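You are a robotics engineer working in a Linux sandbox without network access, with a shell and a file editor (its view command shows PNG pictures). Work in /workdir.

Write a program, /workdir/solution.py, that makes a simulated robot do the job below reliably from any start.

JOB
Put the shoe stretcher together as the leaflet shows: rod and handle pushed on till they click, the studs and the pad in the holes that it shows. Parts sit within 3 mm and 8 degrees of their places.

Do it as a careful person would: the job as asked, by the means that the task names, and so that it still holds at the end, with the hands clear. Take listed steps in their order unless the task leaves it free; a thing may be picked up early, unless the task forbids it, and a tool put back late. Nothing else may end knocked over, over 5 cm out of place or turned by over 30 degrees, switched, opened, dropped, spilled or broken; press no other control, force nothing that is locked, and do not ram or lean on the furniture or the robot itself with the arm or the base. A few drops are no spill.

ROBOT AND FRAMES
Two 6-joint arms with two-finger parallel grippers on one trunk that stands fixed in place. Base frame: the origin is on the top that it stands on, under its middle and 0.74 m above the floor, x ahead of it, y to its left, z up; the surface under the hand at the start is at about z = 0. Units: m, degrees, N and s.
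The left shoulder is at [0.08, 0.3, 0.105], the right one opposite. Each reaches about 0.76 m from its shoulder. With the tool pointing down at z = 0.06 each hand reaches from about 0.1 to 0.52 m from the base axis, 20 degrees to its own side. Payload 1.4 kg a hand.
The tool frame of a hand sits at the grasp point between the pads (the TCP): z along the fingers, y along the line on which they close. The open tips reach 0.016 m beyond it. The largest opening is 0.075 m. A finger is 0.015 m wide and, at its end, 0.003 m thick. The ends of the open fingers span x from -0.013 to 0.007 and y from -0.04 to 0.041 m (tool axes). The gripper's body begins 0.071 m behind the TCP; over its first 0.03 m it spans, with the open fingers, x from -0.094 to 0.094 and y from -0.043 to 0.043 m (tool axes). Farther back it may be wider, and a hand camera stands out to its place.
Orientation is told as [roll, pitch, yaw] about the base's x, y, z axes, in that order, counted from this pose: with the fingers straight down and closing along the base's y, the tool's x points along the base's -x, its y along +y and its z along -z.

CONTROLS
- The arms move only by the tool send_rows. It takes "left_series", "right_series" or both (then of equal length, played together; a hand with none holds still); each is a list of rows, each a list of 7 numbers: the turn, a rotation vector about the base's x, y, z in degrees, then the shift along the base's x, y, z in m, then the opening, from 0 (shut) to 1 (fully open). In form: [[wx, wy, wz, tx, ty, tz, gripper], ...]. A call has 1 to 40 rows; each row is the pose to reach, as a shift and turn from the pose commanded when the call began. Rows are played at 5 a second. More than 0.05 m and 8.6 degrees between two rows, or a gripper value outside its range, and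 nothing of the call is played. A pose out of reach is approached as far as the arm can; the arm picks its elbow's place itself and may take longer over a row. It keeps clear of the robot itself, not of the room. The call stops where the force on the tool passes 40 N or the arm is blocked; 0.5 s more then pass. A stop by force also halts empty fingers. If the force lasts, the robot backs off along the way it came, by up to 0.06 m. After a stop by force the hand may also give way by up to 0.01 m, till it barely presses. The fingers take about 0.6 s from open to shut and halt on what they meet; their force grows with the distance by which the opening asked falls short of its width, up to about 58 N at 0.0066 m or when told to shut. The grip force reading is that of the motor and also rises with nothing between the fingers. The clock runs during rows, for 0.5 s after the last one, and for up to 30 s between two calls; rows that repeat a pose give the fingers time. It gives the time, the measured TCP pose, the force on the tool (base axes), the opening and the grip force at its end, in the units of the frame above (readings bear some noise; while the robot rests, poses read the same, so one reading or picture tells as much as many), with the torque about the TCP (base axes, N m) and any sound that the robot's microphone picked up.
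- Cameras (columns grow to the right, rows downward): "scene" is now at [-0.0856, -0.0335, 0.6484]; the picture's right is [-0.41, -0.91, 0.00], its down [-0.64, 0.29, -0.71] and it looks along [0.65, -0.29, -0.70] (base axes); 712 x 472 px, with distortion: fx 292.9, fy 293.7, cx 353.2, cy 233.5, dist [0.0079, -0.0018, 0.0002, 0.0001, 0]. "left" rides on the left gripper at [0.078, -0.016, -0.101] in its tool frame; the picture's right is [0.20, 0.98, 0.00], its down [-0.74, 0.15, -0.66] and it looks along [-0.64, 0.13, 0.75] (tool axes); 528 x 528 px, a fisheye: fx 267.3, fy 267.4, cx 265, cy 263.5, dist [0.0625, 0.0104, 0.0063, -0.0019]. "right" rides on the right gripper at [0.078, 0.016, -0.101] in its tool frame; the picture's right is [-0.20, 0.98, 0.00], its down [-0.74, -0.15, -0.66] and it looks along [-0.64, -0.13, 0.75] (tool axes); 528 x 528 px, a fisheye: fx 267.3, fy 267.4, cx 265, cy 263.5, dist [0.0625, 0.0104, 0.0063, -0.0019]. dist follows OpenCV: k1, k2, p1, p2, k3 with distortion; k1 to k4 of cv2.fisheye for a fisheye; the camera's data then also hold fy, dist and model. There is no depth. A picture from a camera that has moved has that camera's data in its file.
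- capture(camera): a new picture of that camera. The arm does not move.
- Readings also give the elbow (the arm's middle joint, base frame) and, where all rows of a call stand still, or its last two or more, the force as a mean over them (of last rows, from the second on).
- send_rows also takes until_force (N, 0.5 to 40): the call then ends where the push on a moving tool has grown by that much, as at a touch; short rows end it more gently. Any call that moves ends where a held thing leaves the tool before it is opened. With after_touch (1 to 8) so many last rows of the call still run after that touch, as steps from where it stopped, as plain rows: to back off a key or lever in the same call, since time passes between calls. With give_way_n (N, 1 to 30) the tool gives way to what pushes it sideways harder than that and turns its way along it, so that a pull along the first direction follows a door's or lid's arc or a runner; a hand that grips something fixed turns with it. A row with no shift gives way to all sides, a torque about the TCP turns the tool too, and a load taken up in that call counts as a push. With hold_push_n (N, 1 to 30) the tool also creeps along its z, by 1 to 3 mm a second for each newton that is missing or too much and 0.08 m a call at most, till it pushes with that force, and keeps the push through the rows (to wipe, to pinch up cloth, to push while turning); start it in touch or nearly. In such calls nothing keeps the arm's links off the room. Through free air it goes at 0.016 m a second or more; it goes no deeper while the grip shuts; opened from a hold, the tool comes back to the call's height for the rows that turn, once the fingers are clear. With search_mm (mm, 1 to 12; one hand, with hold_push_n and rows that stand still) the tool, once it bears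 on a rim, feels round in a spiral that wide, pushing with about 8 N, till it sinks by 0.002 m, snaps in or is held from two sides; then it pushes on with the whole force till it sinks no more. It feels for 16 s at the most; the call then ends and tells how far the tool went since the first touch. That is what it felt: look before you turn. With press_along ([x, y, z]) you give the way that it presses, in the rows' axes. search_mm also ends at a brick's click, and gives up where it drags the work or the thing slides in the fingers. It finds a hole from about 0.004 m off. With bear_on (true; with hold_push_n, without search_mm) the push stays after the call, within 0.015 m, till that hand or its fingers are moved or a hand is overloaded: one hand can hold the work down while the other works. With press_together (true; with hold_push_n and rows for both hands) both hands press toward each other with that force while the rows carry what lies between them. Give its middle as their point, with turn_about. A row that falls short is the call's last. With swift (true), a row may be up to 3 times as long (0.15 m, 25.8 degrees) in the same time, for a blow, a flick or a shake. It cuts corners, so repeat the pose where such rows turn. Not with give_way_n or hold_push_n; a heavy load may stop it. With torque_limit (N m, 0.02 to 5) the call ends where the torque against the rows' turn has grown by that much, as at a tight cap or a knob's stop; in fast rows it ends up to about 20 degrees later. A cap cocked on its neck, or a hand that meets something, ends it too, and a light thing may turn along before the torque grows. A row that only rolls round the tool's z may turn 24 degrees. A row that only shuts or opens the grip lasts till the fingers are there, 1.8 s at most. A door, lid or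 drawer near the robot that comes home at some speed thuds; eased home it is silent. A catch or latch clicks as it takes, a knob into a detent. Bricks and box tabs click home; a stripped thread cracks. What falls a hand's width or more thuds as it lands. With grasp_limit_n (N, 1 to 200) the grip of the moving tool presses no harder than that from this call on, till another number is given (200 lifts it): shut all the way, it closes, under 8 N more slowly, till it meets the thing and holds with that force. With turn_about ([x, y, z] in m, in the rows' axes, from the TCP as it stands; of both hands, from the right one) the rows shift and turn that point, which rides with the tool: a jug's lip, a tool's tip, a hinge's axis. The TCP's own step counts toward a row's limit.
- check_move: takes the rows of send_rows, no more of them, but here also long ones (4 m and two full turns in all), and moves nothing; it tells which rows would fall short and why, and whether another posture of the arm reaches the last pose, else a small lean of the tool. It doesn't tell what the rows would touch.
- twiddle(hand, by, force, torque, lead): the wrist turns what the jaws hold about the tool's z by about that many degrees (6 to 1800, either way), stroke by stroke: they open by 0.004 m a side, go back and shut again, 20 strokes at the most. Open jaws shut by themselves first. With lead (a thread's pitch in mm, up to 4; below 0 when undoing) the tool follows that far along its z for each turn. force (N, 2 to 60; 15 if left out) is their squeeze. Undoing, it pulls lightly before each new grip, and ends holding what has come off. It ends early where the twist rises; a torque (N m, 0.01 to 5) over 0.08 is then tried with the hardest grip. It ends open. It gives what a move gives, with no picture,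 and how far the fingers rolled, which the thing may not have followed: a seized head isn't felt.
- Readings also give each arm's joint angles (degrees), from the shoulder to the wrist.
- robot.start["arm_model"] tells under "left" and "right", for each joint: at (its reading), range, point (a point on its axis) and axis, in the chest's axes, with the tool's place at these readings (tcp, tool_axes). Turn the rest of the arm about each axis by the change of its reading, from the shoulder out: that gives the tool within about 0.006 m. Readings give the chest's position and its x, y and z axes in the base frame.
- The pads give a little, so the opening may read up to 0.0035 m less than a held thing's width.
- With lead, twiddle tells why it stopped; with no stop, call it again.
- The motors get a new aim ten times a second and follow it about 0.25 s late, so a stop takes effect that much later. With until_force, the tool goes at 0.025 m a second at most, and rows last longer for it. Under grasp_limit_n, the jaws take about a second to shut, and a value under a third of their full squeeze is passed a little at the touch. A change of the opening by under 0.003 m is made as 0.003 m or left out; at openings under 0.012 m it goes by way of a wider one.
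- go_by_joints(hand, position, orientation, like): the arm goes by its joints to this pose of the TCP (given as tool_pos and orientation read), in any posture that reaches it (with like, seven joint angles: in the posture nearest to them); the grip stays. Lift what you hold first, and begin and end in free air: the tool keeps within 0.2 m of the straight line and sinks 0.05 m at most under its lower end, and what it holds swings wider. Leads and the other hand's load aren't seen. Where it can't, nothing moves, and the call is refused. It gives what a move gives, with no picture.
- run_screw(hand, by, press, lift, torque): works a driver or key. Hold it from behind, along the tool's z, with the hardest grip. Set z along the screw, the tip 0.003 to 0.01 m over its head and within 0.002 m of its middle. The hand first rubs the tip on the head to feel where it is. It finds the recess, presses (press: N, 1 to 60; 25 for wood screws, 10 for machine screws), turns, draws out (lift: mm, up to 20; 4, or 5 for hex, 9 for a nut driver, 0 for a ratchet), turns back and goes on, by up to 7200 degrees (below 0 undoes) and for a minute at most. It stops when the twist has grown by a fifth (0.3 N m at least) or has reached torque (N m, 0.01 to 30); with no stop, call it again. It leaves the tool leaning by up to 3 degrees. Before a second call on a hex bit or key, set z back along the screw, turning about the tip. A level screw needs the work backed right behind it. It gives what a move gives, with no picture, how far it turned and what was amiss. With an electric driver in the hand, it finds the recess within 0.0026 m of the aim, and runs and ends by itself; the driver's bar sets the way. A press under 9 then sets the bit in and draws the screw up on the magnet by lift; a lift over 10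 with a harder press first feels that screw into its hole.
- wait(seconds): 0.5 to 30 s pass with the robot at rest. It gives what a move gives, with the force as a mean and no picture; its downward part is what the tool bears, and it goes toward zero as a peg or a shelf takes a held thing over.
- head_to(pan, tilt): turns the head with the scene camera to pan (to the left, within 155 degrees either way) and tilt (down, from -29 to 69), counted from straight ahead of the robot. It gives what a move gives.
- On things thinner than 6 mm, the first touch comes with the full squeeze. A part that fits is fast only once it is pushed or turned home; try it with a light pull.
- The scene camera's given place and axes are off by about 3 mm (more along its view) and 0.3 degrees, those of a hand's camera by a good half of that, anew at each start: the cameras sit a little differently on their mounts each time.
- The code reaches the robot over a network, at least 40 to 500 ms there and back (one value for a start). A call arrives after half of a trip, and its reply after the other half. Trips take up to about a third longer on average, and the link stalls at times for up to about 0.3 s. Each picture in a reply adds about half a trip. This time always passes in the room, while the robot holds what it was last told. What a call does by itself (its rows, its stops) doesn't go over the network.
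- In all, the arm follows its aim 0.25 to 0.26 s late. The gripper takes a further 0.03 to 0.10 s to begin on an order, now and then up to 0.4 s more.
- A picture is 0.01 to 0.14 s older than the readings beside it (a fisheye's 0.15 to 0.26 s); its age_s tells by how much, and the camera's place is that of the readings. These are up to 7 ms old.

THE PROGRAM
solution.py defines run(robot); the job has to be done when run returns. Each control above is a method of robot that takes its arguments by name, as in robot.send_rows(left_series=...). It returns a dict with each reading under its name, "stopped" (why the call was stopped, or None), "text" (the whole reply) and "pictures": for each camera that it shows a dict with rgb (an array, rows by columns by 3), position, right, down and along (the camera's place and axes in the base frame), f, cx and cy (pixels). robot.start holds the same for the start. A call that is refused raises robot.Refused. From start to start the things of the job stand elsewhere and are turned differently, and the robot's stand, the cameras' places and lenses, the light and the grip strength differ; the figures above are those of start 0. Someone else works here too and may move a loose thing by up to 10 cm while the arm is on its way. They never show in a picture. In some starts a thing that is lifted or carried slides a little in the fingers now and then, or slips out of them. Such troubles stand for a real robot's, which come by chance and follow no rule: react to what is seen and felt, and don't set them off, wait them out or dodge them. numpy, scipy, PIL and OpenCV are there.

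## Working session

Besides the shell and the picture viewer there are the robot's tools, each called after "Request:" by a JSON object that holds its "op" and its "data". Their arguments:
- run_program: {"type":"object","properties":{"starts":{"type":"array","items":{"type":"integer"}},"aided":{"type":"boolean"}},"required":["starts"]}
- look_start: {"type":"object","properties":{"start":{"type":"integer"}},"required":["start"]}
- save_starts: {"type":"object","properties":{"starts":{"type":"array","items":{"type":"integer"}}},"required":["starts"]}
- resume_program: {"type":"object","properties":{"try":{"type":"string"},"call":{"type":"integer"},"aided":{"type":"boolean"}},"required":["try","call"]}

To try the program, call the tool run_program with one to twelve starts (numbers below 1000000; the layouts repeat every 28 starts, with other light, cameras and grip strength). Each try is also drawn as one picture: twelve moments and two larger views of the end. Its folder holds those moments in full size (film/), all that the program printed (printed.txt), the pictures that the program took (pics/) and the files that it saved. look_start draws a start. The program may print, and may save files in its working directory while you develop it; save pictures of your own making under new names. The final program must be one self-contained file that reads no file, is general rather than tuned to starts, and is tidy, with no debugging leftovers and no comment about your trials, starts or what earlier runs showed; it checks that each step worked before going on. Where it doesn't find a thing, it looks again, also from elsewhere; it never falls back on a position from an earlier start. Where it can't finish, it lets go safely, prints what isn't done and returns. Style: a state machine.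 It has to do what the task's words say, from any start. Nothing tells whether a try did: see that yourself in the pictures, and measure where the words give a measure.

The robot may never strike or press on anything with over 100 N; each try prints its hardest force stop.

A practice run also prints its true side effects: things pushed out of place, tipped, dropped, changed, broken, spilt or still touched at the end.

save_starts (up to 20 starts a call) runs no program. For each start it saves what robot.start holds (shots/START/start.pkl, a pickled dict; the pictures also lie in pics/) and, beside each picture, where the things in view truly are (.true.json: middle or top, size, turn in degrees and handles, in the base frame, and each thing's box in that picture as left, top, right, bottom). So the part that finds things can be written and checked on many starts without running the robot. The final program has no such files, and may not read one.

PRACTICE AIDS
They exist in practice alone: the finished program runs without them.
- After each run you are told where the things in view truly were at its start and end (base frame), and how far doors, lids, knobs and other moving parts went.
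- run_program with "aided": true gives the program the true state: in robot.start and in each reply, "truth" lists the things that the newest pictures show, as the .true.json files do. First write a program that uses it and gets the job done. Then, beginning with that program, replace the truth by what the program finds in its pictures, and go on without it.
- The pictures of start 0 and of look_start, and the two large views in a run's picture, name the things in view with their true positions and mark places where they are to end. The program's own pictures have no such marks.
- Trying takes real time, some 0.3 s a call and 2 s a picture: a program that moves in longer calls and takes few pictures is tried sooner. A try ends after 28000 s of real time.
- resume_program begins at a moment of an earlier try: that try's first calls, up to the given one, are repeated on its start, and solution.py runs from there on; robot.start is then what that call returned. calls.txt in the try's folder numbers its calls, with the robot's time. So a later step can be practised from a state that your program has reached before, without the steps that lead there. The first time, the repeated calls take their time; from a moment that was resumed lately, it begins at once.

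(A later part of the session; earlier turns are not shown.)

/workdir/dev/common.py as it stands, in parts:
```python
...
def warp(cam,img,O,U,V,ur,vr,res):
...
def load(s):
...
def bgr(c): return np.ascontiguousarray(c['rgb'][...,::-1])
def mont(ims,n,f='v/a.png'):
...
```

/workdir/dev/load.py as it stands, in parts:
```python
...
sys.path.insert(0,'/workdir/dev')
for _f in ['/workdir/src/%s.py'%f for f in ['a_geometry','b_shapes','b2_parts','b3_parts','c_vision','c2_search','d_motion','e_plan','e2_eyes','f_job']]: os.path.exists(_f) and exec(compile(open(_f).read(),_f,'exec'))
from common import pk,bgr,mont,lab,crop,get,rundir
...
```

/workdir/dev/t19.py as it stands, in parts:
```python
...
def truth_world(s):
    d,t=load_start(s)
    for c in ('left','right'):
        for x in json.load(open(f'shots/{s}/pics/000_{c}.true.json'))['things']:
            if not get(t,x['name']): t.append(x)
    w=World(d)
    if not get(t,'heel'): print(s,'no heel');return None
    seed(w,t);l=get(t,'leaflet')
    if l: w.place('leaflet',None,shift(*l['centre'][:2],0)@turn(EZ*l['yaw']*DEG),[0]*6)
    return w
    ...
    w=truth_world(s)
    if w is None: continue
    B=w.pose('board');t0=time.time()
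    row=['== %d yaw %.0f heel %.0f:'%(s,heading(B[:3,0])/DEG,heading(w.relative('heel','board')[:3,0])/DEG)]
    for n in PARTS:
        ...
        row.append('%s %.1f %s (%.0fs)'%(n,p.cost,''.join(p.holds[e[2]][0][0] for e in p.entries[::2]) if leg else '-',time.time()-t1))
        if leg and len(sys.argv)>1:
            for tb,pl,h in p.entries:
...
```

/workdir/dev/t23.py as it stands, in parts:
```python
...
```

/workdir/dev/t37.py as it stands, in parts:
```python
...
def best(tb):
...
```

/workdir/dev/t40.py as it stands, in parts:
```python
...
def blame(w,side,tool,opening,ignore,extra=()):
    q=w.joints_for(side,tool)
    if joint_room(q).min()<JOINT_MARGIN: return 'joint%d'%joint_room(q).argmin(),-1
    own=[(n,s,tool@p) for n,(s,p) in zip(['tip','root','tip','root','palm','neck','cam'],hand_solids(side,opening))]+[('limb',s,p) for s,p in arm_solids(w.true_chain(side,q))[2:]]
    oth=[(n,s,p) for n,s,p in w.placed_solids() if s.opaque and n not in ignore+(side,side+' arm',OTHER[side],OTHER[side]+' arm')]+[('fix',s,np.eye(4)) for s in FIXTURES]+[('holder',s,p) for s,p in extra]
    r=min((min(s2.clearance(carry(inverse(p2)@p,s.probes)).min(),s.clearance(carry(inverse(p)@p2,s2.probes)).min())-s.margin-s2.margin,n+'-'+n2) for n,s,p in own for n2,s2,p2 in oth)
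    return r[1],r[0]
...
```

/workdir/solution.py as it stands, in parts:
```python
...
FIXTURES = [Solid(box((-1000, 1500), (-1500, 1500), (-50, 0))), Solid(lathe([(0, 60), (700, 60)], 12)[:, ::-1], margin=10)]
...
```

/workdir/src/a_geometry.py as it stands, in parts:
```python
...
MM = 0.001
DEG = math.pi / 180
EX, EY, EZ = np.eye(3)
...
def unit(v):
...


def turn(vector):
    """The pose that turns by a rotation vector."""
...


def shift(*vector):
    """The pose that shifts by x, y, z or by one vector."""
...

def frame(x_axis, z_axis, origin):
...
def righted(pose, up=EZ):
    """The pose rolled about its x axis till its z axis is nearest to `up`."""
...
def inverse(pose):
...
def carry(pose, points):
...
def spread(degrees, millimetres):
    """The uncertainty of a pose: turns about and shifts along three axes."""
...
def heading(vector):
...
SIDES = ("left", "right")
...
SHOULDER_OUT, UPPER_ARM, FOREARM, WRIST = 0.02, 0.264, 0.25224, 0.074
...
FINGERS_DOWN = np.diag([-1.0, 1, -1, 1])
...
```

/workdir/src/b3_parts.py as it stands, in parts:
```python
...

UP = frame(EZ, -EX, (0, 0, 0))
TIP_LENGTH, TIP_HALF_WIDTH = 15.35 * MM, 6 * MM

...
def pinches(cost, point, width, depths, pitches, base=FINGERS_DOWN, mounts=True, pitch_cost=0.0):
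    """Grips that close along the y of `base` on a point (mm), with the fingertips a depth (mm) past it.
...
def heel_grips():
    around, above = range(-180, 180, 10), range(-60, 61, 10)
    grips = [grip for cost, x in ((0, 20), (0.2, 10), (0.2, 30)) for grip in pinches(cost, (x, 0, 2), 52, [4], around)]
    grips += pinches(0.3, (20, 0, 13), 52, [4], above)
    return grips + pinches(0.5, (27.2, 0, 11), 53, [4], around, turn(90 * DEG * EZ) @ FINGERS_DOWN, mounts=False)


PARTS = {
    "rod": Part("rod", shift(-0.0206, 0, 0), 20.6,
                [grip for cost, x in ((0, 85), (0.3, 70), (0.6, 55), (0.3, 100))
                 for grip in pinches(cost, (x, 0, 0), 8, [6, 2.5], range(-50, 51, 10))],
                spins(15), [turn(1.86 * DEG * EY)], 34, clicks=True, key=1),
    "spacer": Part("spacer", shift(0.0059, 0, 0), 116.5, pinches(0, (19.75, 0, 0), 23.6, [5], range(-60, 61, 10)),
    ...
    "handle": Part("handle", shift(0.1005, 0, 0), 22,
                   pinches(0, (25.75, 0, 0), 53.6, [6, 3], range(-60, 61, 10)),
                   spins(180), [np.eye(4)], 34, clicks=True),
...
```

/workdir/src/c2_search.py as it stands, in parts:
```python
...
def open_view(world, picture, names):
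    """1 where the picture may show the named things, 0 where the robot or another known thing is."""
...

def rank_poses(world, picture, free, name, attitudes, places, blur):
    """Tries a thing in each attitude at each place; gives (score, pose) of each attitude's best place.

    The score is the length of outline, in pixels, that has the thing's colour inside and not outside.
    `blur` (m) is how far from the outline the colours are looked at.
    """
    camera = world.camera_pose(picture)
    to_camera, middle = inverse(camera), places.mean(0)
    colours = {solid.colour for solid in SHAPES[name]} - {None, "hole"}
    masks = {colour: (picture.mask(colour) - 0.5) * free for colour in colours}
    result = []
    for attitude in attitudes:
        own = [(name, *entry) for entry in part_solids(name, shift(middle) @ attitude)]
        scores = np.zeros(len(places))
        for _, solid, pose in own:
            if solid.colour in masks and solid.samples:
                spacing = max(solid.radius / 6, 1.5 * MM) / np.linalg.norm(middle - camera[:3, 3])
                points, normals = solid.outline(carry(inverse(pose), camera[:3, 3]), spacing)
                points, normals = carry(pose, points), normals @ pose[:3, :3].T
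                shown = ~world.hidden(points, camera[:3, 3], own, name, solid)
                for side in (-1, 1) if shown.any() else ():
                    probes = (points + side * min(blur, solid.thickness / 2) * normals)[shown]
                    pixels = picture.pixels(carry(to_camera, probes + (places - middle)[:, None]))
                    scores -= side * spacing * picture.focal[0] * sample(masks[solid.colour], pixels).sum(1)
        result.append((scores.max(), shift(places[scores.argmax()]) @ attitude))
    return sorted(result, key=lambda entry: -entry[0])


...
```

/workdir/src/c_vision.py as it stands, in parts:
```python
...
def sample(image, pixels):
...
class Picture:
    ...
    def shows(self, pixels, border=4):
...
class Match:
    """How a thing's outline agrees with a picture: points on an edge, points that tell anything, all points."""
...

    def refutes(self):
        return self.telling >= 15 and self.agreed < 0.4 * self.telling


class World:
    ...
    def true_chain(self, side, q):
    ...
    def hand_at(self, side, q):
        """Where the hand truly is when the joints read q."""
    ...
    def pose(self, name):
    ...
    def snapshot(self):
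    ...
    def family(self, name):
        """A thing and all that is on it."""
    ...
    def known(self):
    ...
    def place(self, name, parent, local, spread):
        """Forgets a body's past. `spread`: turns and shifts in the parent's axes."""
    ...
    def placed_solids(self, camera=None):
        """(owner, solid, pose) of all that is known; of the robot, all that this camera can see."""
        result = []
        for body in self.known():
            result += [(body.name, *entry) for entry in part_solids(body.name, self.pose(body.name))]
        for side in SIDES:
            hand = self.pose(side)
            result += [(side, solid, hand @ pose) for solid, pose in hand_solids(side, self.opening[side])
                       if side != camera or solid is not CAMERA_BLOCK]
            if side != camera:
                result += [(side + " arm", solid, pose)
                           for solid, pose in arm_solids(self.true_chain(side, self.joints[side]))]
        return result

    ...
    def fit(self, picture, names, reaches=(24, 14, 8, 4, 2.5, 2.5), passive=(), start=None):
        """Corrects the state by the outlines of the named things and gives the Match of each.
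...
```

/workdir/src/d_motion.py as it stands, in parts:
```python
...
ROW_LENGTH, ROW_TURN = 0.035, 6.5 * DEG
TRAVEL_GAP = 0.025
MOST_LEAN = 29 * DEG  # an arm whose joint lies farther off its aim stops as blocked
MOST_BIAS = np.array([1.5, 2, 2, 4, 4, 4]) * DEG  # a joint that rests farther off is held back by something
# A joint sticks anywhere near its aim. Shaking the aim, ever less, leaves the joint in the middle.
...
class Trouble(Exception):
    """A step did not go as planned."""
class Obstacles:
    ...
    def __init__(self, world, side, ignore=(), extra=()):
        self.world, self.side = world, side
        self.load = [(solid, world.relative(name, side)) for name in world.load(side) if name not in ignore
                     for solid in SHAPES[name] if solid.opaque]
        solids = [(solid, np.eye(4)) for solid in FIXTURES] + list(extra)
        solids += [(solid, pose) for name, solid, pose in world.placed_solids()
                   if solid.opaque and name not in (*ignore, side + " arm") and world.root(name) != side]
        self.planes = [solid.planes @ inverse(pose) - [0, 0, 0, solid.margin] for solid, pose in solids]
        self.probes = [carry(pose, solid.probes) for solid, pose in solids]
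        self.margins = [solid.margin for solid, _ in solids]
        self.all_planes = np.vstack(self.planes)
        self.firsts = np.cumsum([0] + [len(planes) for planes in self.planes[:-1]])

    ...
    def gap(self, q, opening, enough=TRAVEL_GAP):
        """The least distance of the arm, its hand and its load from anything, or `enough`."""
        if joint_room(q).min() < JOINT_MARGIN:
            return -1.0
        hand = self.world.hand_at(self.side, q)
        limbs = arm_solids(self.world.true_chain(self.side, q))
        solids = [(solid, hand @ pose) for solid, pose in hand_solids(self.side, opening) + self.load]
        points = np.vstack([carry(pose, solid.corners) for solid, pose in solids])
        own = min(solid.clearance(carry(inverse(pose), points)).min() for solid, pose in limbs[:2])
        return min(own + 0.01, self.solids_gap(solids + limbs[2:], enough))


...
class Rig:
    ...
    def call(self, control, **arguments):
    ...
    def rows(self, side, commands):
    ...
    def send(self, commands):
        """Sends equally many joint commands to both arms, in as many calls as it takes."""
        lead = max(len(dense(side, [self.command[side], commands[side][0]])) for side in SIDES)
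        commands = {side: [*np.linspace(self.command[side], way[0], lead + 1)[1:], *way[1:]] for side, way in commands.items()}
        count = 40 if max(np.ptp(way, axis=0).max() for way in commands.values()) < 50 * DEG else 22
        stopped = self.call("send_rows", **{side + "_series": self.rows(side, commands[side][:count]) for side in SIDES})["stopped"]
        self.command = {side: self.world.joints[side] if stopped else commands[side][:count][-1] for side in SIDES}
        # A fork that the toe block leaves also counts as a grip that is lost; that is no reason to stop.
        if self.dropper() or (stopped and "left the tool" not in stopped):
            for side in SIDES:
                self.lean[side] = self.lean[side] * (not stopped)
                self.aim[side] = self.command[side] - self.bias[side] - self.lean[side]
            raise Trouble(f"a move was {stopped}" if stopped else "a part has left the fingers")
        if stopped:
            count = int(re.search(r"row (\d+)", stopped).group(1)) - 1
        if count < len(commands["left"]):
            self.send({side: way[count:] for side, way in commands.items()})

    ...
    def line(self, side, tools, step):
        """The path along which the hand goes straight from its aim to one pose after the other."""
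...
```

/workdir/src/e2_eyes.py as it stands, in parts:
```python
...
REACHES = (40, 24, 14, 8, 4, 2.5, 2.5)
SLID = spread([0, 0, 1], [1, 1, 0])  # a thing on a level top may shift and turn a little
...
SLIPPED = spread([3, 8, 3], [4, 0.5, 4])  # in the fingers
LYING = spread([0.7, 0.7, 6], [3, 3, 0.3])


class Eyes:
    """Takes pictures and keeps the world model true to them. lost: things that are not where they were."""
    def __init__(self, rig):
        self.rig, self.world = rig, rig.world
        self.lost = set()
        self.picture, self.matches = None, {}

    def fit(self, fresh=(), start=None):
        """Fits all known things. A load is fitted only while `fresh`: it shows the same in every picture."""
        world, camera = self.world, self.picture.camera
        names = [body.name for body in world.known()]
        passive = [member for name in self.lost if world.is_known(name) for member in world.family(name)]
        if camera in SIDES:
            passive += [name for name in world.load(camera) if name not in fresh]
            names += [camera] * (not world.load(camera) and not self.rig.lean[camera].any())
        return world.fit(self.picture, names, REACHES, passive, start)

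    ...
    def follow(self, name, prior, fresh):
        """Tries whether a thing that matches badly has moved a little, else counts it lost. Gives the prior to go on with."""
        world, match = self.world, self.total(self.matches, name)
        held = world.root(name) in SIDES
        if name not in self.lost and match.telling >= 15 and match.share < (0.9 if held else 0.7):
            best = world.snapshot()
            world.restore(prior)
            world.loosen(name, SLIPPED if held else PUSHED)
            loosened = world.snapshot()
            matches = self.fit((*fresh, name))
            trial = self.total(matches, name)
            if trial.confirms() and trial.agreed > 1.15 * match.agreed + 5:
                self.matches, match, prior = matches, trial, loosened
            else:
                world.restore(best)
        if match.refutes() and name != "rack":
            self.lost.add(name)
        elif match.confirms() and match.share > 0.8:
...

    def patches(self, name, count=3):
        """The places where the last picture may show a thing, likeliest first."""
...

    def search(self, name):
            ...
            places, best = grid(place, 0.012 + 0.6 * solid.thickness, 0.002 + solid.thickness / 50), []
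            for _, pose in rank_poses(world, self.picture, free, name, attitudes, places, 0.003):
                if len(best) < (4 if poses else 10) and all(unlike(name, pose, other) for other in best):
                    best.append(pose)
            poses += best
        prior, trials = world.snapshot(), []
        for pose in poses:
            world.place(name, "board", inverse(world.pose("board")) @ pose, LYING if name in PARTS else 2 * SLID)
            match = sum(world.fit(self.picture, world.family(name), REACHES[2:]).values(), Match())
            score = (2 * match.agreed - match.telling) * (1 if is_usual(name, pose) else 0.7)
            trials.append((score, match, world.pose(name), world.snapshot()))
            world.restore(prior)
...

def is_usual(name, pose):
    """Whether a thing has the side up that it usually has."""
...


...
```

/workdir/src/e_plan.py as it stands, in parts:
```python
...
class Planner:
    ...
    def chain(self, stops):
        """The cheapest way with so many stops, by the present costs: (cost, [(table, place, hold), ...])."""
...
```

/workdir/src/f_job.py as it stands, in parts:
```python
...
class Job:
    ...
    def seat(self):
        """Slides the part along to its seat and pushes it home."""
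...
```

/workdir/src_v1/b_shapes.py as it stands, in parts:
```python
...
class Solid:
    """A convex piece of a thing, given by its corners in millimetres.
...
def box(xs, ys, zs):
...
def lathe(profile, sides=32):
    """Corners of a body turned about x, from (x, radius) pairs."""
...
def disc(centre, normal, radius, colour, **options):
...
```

View /workdir/v/a.png

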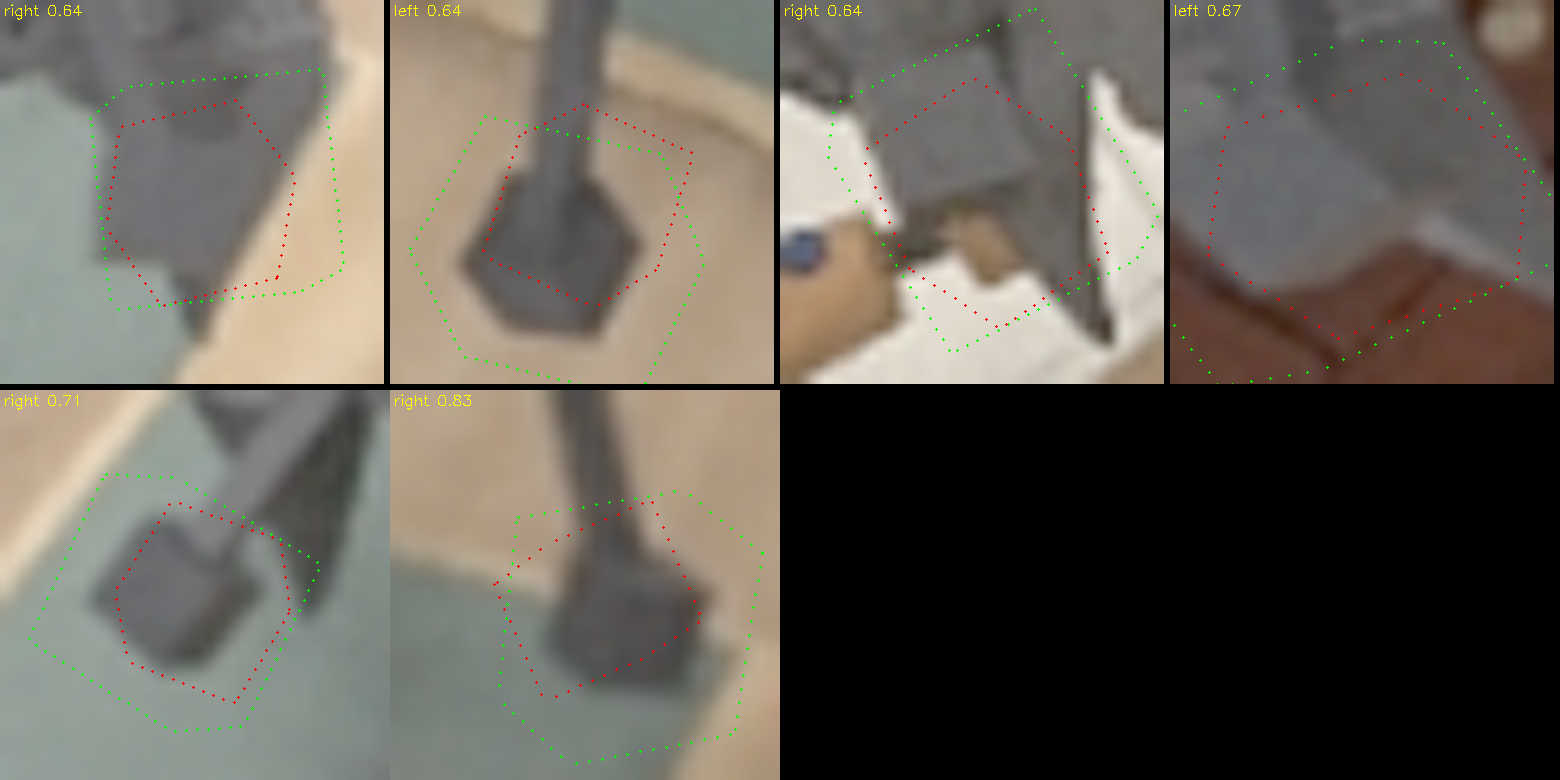

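```bash
cd /workdir && cp -r src src_v2 && cat > src/b2_parts.py <<'E'
# Each part's frame has its origin on the side that goes on first and x along the way it comes off.
# The board's frame lies on the mat, x along the board toward the stretcher's handle, y toward the leaflet.

MAT_HEIGHT, RACK_HEIGHT = 0.009, 0.0073
BOARD_LENGTH, BOARD_WIDTH = 0.6, 0.33
AXIS_HEIGHT = 24  # mm, of the bores in both blocks
UP = frame(EZ, -EX, (0, 0, 0))
HOLES = [(-117.05, 17, 2.23), (-117.05, -17, 2.23), (-92.05, 17, 5.64), (-92.05, -17, 5.64),
         (-67.05, 17, 9.41), (-67.05, -17, 9.41), (-40.05, 0, 14.98)]


def board_solids():
    return [Solid(box((-292, 292), (-156.8, 156.8), (-0.02, 0)), "mat", opaque=False, samples=200, blur=0.15),
            Solid(box((-300, 300), (-165, 165), (-9, -0.1)), margin=0)]


def rack_solids():
    posts = [(-260.5, -30), (-212.5, -30), (-164.5, -30), (-235.5, 30)]
    cradles = [(-47, -9.3, 12.5, 24), (42, -9.3, 12.5, 24), (125, -9.2, 16, 19), (146, -9.2, 16, 19),
               (229, 15, 13, 20), (244, 15, 13, 17)]  # x, y, half width, height
    return ([Solid(box((-285, 285), (-60, 60), (7.29, 7.31)), "lit wood", opaque=False, samples=160, blur=0.15),
             Solid(box((-285, 285), (-60, 60), (0, 7.2)), margin=0)]
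            + [Solid(carry(shift(x, y, 0) @ UP, lathe([(7, 9), (23.3, 9)], 12)), margin=0) for x, y in posts]
            + [Solid(box((x - 4, x + 4), (y + sign * half, y + sign * (half - 7)), (7, top)))
               for x, y, half, top in cradles for sign in (1, -1)])


def leaflet_solids():
    face = np.vstack([box((-210, 210), (-96.5, -93), (0,)), box((-210, 210), (56, 59.5), (265,))])
    stand = np.vstack([box((-208, 208), (-93, 96.5), (0,)), box((-208, 208), (59.5,), (262,))])
    return [Solid(face, "white", roughness=1.5, margin=5), Solid(stand, "white", samples=0)]


def toe_solids():
    """Its cross-sections are halves of rounded boxes: (x, half width, height)."""
    sections = [(-152, 2.85, 10.44), (-149, 12.18, 15.96), (-142, 20.11, 20.96), (-130, 28.07, 25.23),
                (-112, 35, 28.35), (-90, 38.61, 31.14), (-66, 38.68, 34.5), (-35, 32.22, 40.91), (-2, 25.6, 44.15)]
    angles = np.linspace(0, math.pi, 17)
    across, up = np.sign(np.cos(angles)) * np.abs(np.cos(angles)) ** 0.517, np.abs(np.sin(angles)) ** 0.517
    rings = [np.column_stack([np.full(17, x), half * across, height * up - AXIS_HEIGHT]) for x, half, height in sections]
    return ([Solid(np.vstack(half), "beech", roughness=0.4, blur=0.4) for half in (rings[:6], rings[5:])]
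            + [Solid(lathe([(-2, 8.5), (0, 8.5)]), "brass", opaque=False, roughness=0.2)]
            + [disc(np.array(hole), (-0.15, hole[1] * 0.005, 1), 2.55, "hole", blur=1.0) for hole in HOLES])


def heel_solids():
    outline = [(0.7, 24.87), (2, 25.66), (30, 26.15), (38, 25.17), (44, 22.81), (49, 19.13), (52, 14.36), (53.8, 7.32)]
    levels = [(0, 1), (3.35, 0), (43, 0), (46, 3.23)]  # height, and how far its edges are rounded off there
    corners = [[27.25 + (x - 27.25) * (1 - inset / 27), sign * y * (1 - inset / 26), z - AXIS_HEIGHT]
               for x, y in outline for sign in (1, -1) for z, inset in levels]
    return ([Solid(corners, "beech", roughness=0.3, samples=120)]
            + [Solid(lathe([(x, 9.07), (x + 0.45, 9.07)]), "brass", opaque=False) for x in (0, 53.9)])


def rod_solids():
    band = lathe([(0, 1), (143, 1)], 16) * [1, 3.8, 2.9] + [0, 0, 1.1]
    return [Solid(band, "steel", roughness=0.3, samples=120, blur=1.0, upright=True),
            Solid(lathe([(20.55, 7.78), (26.5, 7.78)]), "brass"), Solid(lathe([(0, 4), (143, 4)], 12))]


def handle_solids():
    bar = lathe([(-26.3, 4.7), (-25.3, 5.7), (25.3, 5.7), (26.3, 4.7)], 20)
    return [Solid(lathe([(0, 8.86), (32.6, 8.86)]), "red"), Solid(carry(frame(EY, EZ, (25.75, 0, 0)), bar), "red")]


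def button_solids(colour, *head):
    return [Solid(lathe(head), colour), Solid(lathe([(-13, 2.3), (0, 2.3)], 12), colour, roughness=0.2)]


SHAPES = {
    "board": board_solids(), "rack": rack_solids(), "leaflet": leaflet_solids(), "toe": toe_solids(),
    "heel": heel_solids(), "rod": rod_solids(), "spacer": [Solid(lathe([(0, 11.8), (39.5, 11.8)]), "black")],
    "handle": handle_solids(),
    **{name: button_solids("white in shade", (0, 7.96), (6.08, 7.96), (9.11, 6.94), (10.74, 2.93))
       for name in ("stud1", "stud2", "stud3")},
    "pad": button_solids("blue", (0, 13.72), (7.29, 13.72), (10.17, 10.83), (11.8, 5)),
}


def finger_solids(sign):
    tip = np.vstack([box((6.23, -5.69), (0, 2.75), (15.35,)), box((6.3, -31.69), (0.79, 8.02), (-14,))])
    root = np.vstack([box((6.4, -31.8), (0.69, 8.12), (-13,)), box((7, -62), (0, 26), (-50,)),
                      box((7, -88), (0, 26), (-72,))])
    return [Solid(tip * [1, sign, 1], "finger", margin=1), Solid(root * [1, sign, 1], "finger", margin=2, samples=0)]


FINGERS = {sign: finger_solids(sign) for sign in (1, -1)}
PALM = Solid(box((7, -90), (-46, 46), (-61, -95)), margin=2)
NECK = Solid(carry(shift(-44, 0, 0) @ UP, lathe([(-200, 31), (-90, 31)], 12)), margin=2)
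CAMERA_BLOCK = Solid(box((-11.5, 11.5), (-11.5, 11.5), (-24, 0)), margin=3)
LIMBS = [Solid(lathe([(-40, radius), (length / MM + 40, radius)], 8), margin=10)
         for length, radius in ((0.105, 50), (UPPER_ARM, 50), (FOREARM, 45), (WRIST, 45))]
HAND_CAMERA = {side: frame((0.203 * sign, 0.979, 0), (-0.643, 0.133 * sign, 0.754), (0.078, -0.016 * sign, -0.101))
               for side, sign in (("left", 1), ("right", -1))}
TABLE = Solid(box((-1000, 1500), (-1500, 1500), (-50, 0)))
MAST = Solid(carry(UP, lathe([(0, 60), (700, 60)], 12)), margin=10)


def part_solids(name, pose):
    return [(solid, righted(pose) if solid.upright else pose) for solid in SHAPES[name]]


def hand_solids(side, opening):
    """The gripper's solids with their poses in the tool's frame."""
    result = [(solid, shift(0, sign * opening / 2, 0)) for sign in (1, -1) for solid in FINGERS[sign]]
    return result + [(PALM, np.eye(4)), (NECK, np.eye(4)), (CAMERA_BLOCK, HAND_CAMERA[side])]


def arm_solids(chain):
    points = [chain.points[0] * [1, 1, 0], *chain.points[1:5]]
    return [(solid, frame(unit(b - a), chain.axes[1], a)) for solid, a, b in zip(LIMBS, points, points[1:])]
E
python3 - <<'E'
import re
p='/workdir/src/b3_parts.py';s=open(p).read()
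s=s.replace('UP = frame(EZ, -EX, (0, 0, 0))\n','')
s=s.replace("around, above = range(-180, 180, 10), range(-60, 61, 10)","around, above = range(-180, 180, 10), range(-70, 71, 5)")
s=s.replace("return grips + pinches(0.5, (27.2, 0, 11), 53, [4], around, turn(90 * DEG * EZ) @ FINGERS_DOWN, mounts=False)",
"""lengthwise = turn(90 * DEG * EZ) @ FINGERS_DOWN
    return grips + pinches(0.5, (27.2, 0, 11), 54.5, [4], sorted({*around, *above}), lengthwise, mounts=False)""")
s=s.replace("53.6, [6, 3], range(-60, 61, 10))","53.6, [6, 3], range(-60, 61, 5))")
s=s.replace("((0, 85), (0.3, 70), (0.6, 55), (0.3, 100))","((0, 80), (0.3, 65), (0.6, 50), (1.5, 100))")
open(p,'w').write(s)
p='/workdir/src/d_motion.py';s=open(p).read()
s=s.replace("solids = [(solid, np.eye(4)) for solid in FIXTURES] + list(extra)","solids = [(TABLE, np.eye(4)), (MAST, np.eye(4)), *extra]")
open(p,'w').write(s)
E
sed -i "s/for s in FIXTURES/for s in (TABLE,MAST)/" dev/t40.py; (python3 dev/t37.py 8 26 25 20 27 & PULL=0.09 python3 dev/t37.py 4 7 12 14 > v/far.txt; wait; cat v/far.txt) | grep -E 'heel|handle|spacer'
```

```text
8 spacer pick: r 0.3 | mount: r 0.4 | forks ['l', 'r']
8 heel pick: r 1.3 | mount: r 0.2 | forks ['l', 'r']
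8 handle pick: r 0.4 | mount: r 0.4 | forks ['l', 'r']
26 spacer pick: r 0.4 | mount: r 0.4 | forks ['l', 'r']
26 heel pick: r 2.1 | mount: r 0.1 | forks ['l', 'r']
26 handle pick: r 0.5 | mount: r 1.2 | forks ['l', 'r']
25 spacer pick: r 0.7 | mount: l 1.1 | forks ['l', 'r']
25 heel pick: no room(6) | mount: l 0.1 | forks ['l', 'r']
25 handle pick: r 1.7 | mount: r 2.4 | forks ['l', 'r']
20 spacer pick: r 0.7 | mount: l 1.1 | forks ['l', 'r']
20 heel pick: l 0.9 | mount: l 0.1 | forks ['l', 'r']
20 handle pick: r 1.7 | mount: r 2.4 | forks ['l', 'r']
27 spacer pick: r 0.7 | mount: l 1.1 | forks ['l', 'r']
27 heel pick: l 0.9 | mount: l 0.1 | forks ['l', 'r']
27 handle pick: r 1.7 | mount: r 2.4 | forks ['l', 'r']
4 spacer pick: r 0.7 | mount: l 1.8 | forks ['l', 'r']
4 heel pick: l 0.8 | mount: l 0.1 | forks ['l', 'r']
4 handle pick: r 2.2 | mount: l 2.7 | forks ['l', 'r']
7 spacer pick: r 0.5 | mount: r 1.4 | forks ['l', 'r']
7 heel pick: l 1.7 | mount: r 0.8 | forks ['l', 'r']
7 handle pick: r 0.9 | mount: r 1.1 | forks ['l', 'r']
12 spacer pick: r 0.7 | mount: l 1.8 | forks ['l', 'r']
12 heel pick: l 0.8 | mount: l 0.1 | forks ['l', 'r']
12 handle pick: r 2.2 | mount: l 2.7 | forks ['l', 'r']
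14 spacer pick: r 0.5 | mount: r 2.0 | forks ['l', 'r']
14 heel pick: l 0.8 | mount: r 0.9 | forks ['l', 'r']
14 handle pick: r 0.8 | mount: r 0.8 | forks ['l', 'r']
```

```bash
cd /workdir && python3 - <<'E'
p='/workdir/dev/t19.py';s=open(p).read()
s=s.replace("    if w is None: continue\n","    if w is None: continue\n    if s in (4,7,12,14): b=w.bodies['board'];b.local=b.local@shift(-float(os.environ.get('PULL',0.09)),0,0)\n")
s=s.replace("if leg and len(sys.argv)>1:","if leg and n in os.environ.get('SHOW',''):")
s=s.replace("    if l: w.place('leaflet',None,shift(*l['centre'][:2],0)@turn(EZ*l['yaw']*DEG),[0]*6)","    w.place('leaflet',None,shift(*l['centre'][:2],0)@turn(EZ*l['yaw']*DEG) if l else w.pose('board')@shift(0,.29,-.009),[0]*6)")
open(p,'w').write(s)
E
(python3 dev/t19.py 0 1 2 3 4 5 6 7 8 9 10 11 12 13 > v/p1.txt & python3 dev/t19.py 14 15 16 17 18 19 20 21 22 23 24 25 26 27 > v/p2.txt; wait); cat v/p1.txt v/p2.txt | sed -e 's/ (0s)//g' -e 's/ (1s)//g'
```

```text
== 0 yaw -45 heel -35: rod 0.6 r spacer 0.8 r heel 5.4 rr handle 1.6 r stud1 0.2 r stud2 0.1 r stud3 0.1 r pad 0.0 r
== 1 yaw -50 heel -158: rod 0.4 r spacer 0.3 r heel 9.6 rrr handle 1.1 r stud1 0.0 r stud2 0.0 r stud3 0.2 r pad 0.0 r
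== 2 yaw -47 heel 178: rod 0.3 r spacer 0.2 r heel 5.3 rr handle 0.9 r stud1 0.0 r stud2 0.1 r stud3 0.3 r pad 0.0 r
== 3 yaw -90 heel -73: rod 0.5 r spacer 0.2 r heel 0.1 r handle 0.3 r stud1 0.1 r stud2 0.0 r stud3 0.2 r pad 0.0 r
== 4 yaw 0 heel -45: rod 3.0 r spacer 6.2 rl heel 5.1 ll handle 17.5 rll stud1 0.0 l stud2 0.0 l stud3 0.2 l pad 0.0 l
== 5 yaw -45 heel -48: rod 0.7 r spacer 0.4 r heel 4.6 rr handle 1.6 r stud1 0.2 r stud2 0.0 r stud3 0.2 r pad 0.1 r
== 6 yaw -45 heel 54: rod 0.3 r spacer 0.3 r heel 1.1 r handle 0.4 r stud1 0.0 r stud2 0.0 r stud3 0.1 r pad 0.0 r
== 7 yaw -7 heel -129: rod 0.6 r spacer 5.7 r heel 11.8 llr handle 8.2 rr stud1 0.0 l stud2 0.0 l stud3 0.1 l pad 0.0 l
== 8 yaw -45 heel -110: rod 0.6 r spacer 0.6 r heel 11.3 rrr handle 0.8 r stud1 0.0 r stud2 0.0 r stud3 0.2 r pad 0.1 r
== 9 yaw -44 heel -164: rod 0.9 r spacer 2.0 r heel 10.7 rrr handle 2.4 r stud1 0.2 r stud2 0.0 r stud3 0.1 r pad 0.0 r
== 10 yaw -45 heel 112: rod 0.4 r spacer 0.3 r heel 5.4 rr handle 0.9 r stud1 0.0 r stud2 0.0 r stud3 0.1 r pad 0.0 r
== 11 yaw -45 heel -154: rod 0.3 r spacer 0.3 r heel 9.9 rrr handle 0.6 r stud1 0.0 r stud2 0.0 r stud3 0.1 r pad 0.0 r
== 12 yaw 0 heel 0: rod 3.0 r spacer 6.2 rl heel 5.2 ll handle 17.5 rll stud1 0.0 l stud2 0.0 l stud3 0.2 l pad 0.0 l
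== 13 yaw -47 heel -46: rod 0.4 r spacer 0.3 r heel 4.6 rr handle 0.4 r stud1 0.1 r stud2 0.2 r stud3 0.2 r pad 0.0 r
== 14 yaw -7 heel 172: rod 0.6 r spacer 5.6 r heel 9.0 lr handle 7.4 rr stud1 0.0 l stud2 0.0 l stud3 0.1 l pad 0.0 l
== 15 yaw -44 heel 85: rod 0.4 r spacer 0.3 r heel 1.3 r handle 0.4 r stud1 0.1 r stud2 0.2 r stud3 0.2 r pad 0.0 r
== 16 yaw -44 heel 53: rod 0.3 r spacer 0.3 r heel 2.3 r handle 0.8 r stud1 0.0 r stud2 0.0 r stud3 0.1 r pad 0.0 r
== 17 yaw -90 heel -69: rod 0.6 r spacer 0.2 r heel 0.3 r handle 0.8 r stud1 0.1 r stud2 0.0 r stud3 0.1 r pad 0.0 r
== 18 yaw -45 heel -60: rod 0.4 r spacer 0.3 r heel 4.4 rr handle 0.4 r stud1 0.1 r stud2 0.2 r stud3 0.2 r pad 0.0 r
== 19 yaw -45 heel -95: rod 0.3 r spacer 0.3 r heel 5.2 rr handle 0.8 r stud1 0.2 r stud2 0.2 r stud3 0.1 r pad 0.0 r
== 20 yaw 0 heel 76: rod 2.7 r spacer 5.5 rl heel 7.1 ll handle 12.4 rl stud1 0.0 l stud2 0.0 l stud3 0.1 l pad 0.0 l
== 21 yaw -44 heel -171: rod 0.6 r spacer 1.1 r heel 10.1 rrr handle 1.9 r stud1 0.2 r stud2 0.1 r stud3 0.1 r pad 0.0 r
== 22 yaw -48 heel -32: rod 0.6 r spacer 0.3 r heel 4.4 rr handle 0.3 r stud1 0.0 r stud2 0.2 r stud3 0.2 r pad 0.0 r
== 23 yaw -48 heel 98: rod 0.6 r spacer 0.6 r heel 7.2 rr handle 0.8 r stud1 0.1 r stud2 0.0 r stud3 0.2 r pad 0.1 r
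== 24 yaw -90 heel 20: rod 0.5 r spacer 0.2 r heel 0.1 r handle 0.3 r stud1 0.1 r stud2 0.0 r stud3 0.2 r pad 0.0 r
== 25 yaw 0 heel 128: rod 2.7 r spacer 5.5 rl heel inf - handle 12.4 rl stud1 0.0 l stud2 0.0 l stud3 0.1 l pad 0.0 l
== 26 yaw -46 heel 173: rod 0.6 r spacer 1.0 r heel 12.5 rrr handle 1.8 r stud1 0.2 r stud2 0.1 r stud3 0.1 r pad 0.0 r
== 27 yaw 0 heel 158: rod 2.7 r spacer 5.5 rl heel 10.3 lll handle 12.4 rl stud1 0.0 l stud2 0.0 l stud3 0.1 l pad 0.0 l
```

```bash
cd /workdir && python3 - <<'E'
def sub(p,*pairs):
    p='/workdir/src/'+p+'.py';s=open(p).read()
    for a,b in pairs:
        assert s.count(a)==1,(p,a,s.count(a))
        s=s.replace(a,b)
    open(p,'w').write(s)
open('/workdir/dev/ed.py','w').write('''def sub(p,*pairs):
    p='/workdir/'+(p if '/' in p else 'src/'+p)+'.py';s=open(p).read()
    for a,b in pairs:
        assert s.count(a)==1,(p,a,s.count(a))
        s=s.replace(a,b)
    open(p,'w').write(s)
''')
sub('c2_search',
('''def rank_poses(world, picture, free, name, attitudes, places, blur):
    """Tries a thing in each attitude at each place; gives (score, pose) of each attitude's best place.
''','''def score_poses(world, picture, free, name, attitudes, places, blur):
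    """Tries a thing in each attitude (rows) at each place (columns).
'''),
('''    result = []
    for attitude in attitudes:
        own = [(name, *entry) for entry in part_solids(name, shift(middle) @ attitude)]
        scores = np.zeros(len(places))
''','''    result = np.zeros((len(attitudes), len(places)))
    for attitude, scores in zip(attitudes, result):
        own = [(name, *entry) for entry in part_solids(name, shift(middle) @ attitude)]
'''),
('''        result.append((scores.max(), shift(places[scores.argmax()]) @ attitude))
    return sorted(result, key=lambda entry: -entry[0])
''','''    return result
'''),
('''                    scores -= side * spacing * picture.focal[0] * sample(masks[solid.colour], pixels).sum(1)
''','''                    values = sample(masks[solid.colour], pixels) * picture.shows(pixels, border=0)
                    scores -= side * spacing * picture.focal[0] * values.sum(1)
'''))
sub('d_motion',
('''TRAVEL_GAP = 0.025
''','''TRAVEL_GAP = 0.025
WRIST_OUT = 0.09  # nearer to the first joint's axis, the tool's pose hardly tells that joint's angle
'''),
('''        hand = self.world.hand_at(self.side, q)
        limbs = arm_solids(self.world.true_chain(self.side, q))
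''','''        hand, chain = self.world.hand_at(self.side, q), self.world.true_chain(self.side, q)
        if np.cross(chain.points[4] - chain.points[0], chain.axes[1])[2] < WRIST_OUT:
            return -1.0
        limbs = arm_solids(chain)
'''),
('''        stopped = self.call("send_rows", **{side + "_series": self.rows(side, commands[side][:count]) for side in SIDES})["stopped"]
''','''        reply = self.call("send_rows", **{side + "_series": self.rows(side, commands[side][:count]) for side in SIDES})
        stopped = "out of reach" if "out of reach" in reply["text"] else reply["stopped"]
'''),
('''            raise Trouble(f"a move was {stopped}" if stopped else "a part has left the fingers")''',
 '''            raise Trouble(f"a move ended early: {stopped}" if stopped else "a part has left the fingers")'''))
sub('c_vision',
('''    def refutes(self):
        return self.telling >= 15 and self.agreed < 0.4 * self.telling''',
'''    def refutes(self, least=15):
        return self.telling >= least and self.agreed < 0.4 * self.telling'''))
sub('e2_eyes',
('''LYING = spread([0.7, 0.7, 6], [3, 3, 0.3])
''','''LYING = spread([0.7, 0.7, 6], [3, 3, 0.3])
LEAFLET_TURNS = np.arange(-14, 15, 2) * DEG
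LEAFLET_PLACES = box(np.arange(-0.1, 0.101, 0.008), np.arange(0.266, 0.37, 0.005), (-MAT_HEIGHT,))
'''),
('''        self.picture, self.matches = None, {}
''','''        self.picture, self.matches = None, {}
        self.leaflet_scores = -np.add.outer((LEAFLET_TURNS / (4 * DEG)) ** 2,
                                            (((LEAFLET_PLACES - [0, 0.29, 0]) / [0.03, 0.015, 1]) ** 2).sum(1))
'''),
('''        names = [body.name for body in world.known()]
''','''        names = [body.name for body in world.known() if body.name != "leaflet"]
'''),
('''        if match.refutes() and name != "rack":''','''        if name != "rack" and match.refutes(45 if name == "toe" else 15):'''),
('''    def patches(self, name, count=3):''','''    def locate_leaflet(self):
        """Puts the leaflet where, beside the board, it fits this picture and the earlier ones best."""
        world, board = self.world, self.world.pose("board")
        attitudes = [turn((heading(board[:3, 0]) + angle) * EZ) for angle in LEAFLET_TURNS]
        places, free = carry(board, LEAFLET_PLACES), open_view(world, self.picture, ["leaflet"])
        self.leaflet_scores += score_poses(world, self.picture, free, "leaflet", attitudes, places, 0.006)
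        row, column = np.unravel_index(self.leaflet_scores.argmax(), self.leaflet_scores.shape)
        world.place("leaflet", None, shift(places[column]) @ attitudes[row], spread(0, 0))

    def patches(self, name, count=3):'''),
('''            for _, pose in rank_poses(world, self.picture, free, name, attitudes, places, 0.003):
''','''            scores = score_poses(world, self.picture, free, name, attitudes, places, 0.003)
            for row in np.argsort(-scores.max(1)):
                pose = shift(places[scores[row].argmax()]) @ attitudes[row]
'''),
('''        prior, trials = world.snapshot(), []
        for pose in poses:
            world.place(name, "board", inverse(world.pose("board")) @ pose, LYING if name in PARTS else 2 * SLID)
            match = sum(world.fit(self.picture, world.family(name), REACHES[2:]).values(), Match())
            score = (2 * match.agreed - match.telling) * (1 if is_usual(name, pose) else 0.7)
''','''        guesses = [("board", inverse(world.pose("board")) @ pose, LYING if name in PARTS else 2 * SLID,
                    1 if is_usual(name, pose) else 0.7) for pose in poses]
        if name in PARTS and name not in ("rod", "heel") or "rod" in world.family("toe"):
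            guesses += [("toe", pose, spread(3, 1.5), 1) for pose in part_way_on(name)]
        prior, trials = world.snapshot(), []
        for parent, local, leeway, weight in guesses:
            world.place(name, parent, local, leeway)
            match = sum(world.fit(self.picture, world.family(name), REACHES[2:]).values(), Match())
            score = (2 * match.agreed - match.telling) * weight
'''),
('''def is_usual(name, pose):''','''def part_way_on(name):
    """The poses, in the toe block's frame, of a part that is on its way to its seat."""
    part = PARTS.get(name)
    return [part.seat @ shift(left, 0, 0) for left in np.arange(0, part.entry, 7 * MM)] if part else []


def is_usual(name, pose):'''))
sub('e2_eyes',('''        if name in PARTS and name not in ("rod", "heel") or "rod" in world.family("toe"):
            guesses += [("toe", pose, spread(3, 1.5), 1) for pose in part_way_on(name)]
''','''        guesses += [("toe", pose, spread(3, 1.5), 1) for pose in part_way_on(name)]
'''))
E
grep -n "rank_poses" src/*.py dev/*.py | cut -c1-80; cat dev/t33.py
```

```text
src/f_job.py:217:        ranked = rank_poses(world, picture, open_view(world, pi
dev/t15.py:12:  R=rank_poses(w,pic,'leaflet',[turn(EZ*(heading(B[:3,0])+a*DEG)) 
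dev/t15.py:14:  H=rank_poses(w,pic,'heel',[turn(EZ*a*DEG)@shift(-.0275,0,.024) f
dev/xl.py:48:    ranked = rank_poses(w, pic, 'heel', [turn(EZ * a * DEG) @ shift
exec(open('/workdir/dev/t23.py').read().split("if __name__")[0])
class R: pass
def eyes_at(f):
    w,pic,p=world_at(f,'before')
    r=R();r.world=w;r.dice=np.random.default_rng(0);r.lean={s:np.zeros(6) for s in SIDES}
    e=Eyes(r);e.picture=pic;e.lost={'heel'};return e,w,pic,p
src=open('src/e2_eyes.py').read()
src=src.replace("        if not trials:\n","        TR.append(trials)\n        if not trials:\n")
TR=[];exec(src)
for f in sys.argv[1:]:
    r,i=f.split(':')
    e,w,pic,p=eyes_at(rundir(r)+'/p%03d.pkl'%int(i))
    t=time.time();ok=e.search('heel');B=inverse(w.pose('board'))
    print(f,ok,'%.1fs'%(time.time()-t),[('%.2f'%s,carry(B,pl)[:2]/MM) for s,pl in e.patches('heel')] if not ok else '')
    for s,m,P,_ in sorted(TR[-1],key=lambda t:-t[0])[:5]:
        P=B@P;print('    %.0f %d/%d/%d'%(s,m.agreed,m.telling,m.shown),carry(P,[.027,0,0])/MM,'x',P[:3,0],'z',P[:3,2])
```

```bash
cd /workdir && python3 - <<'E'
import sys;sys.path.insert(0,'dev')
from common import *
ims=[]
for s in (20,7):
    d,t=load(s);c=d['pictures']['scene']
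    im=warp(c,bgr(c),(0,0,0),(0,-1,0),(-1,0,0),(-.5,.5),(-.35,.06),.00125)
    for x in (0,.05,.1,.15,.2): cv2.line(im,(0,int((.35-x)/.00125)),(800,int((.35-x)/.00125)),(0,255,0),1)
    for y in np.arange(-.4,.41,.1): cv2.line(im,(int((.5-y)/.00125),100),(int((.5-y)/.00125),400),(0,255,0),1)
    ims.append(im)
mont(ims,1)
E
```

```text
(no output)
```

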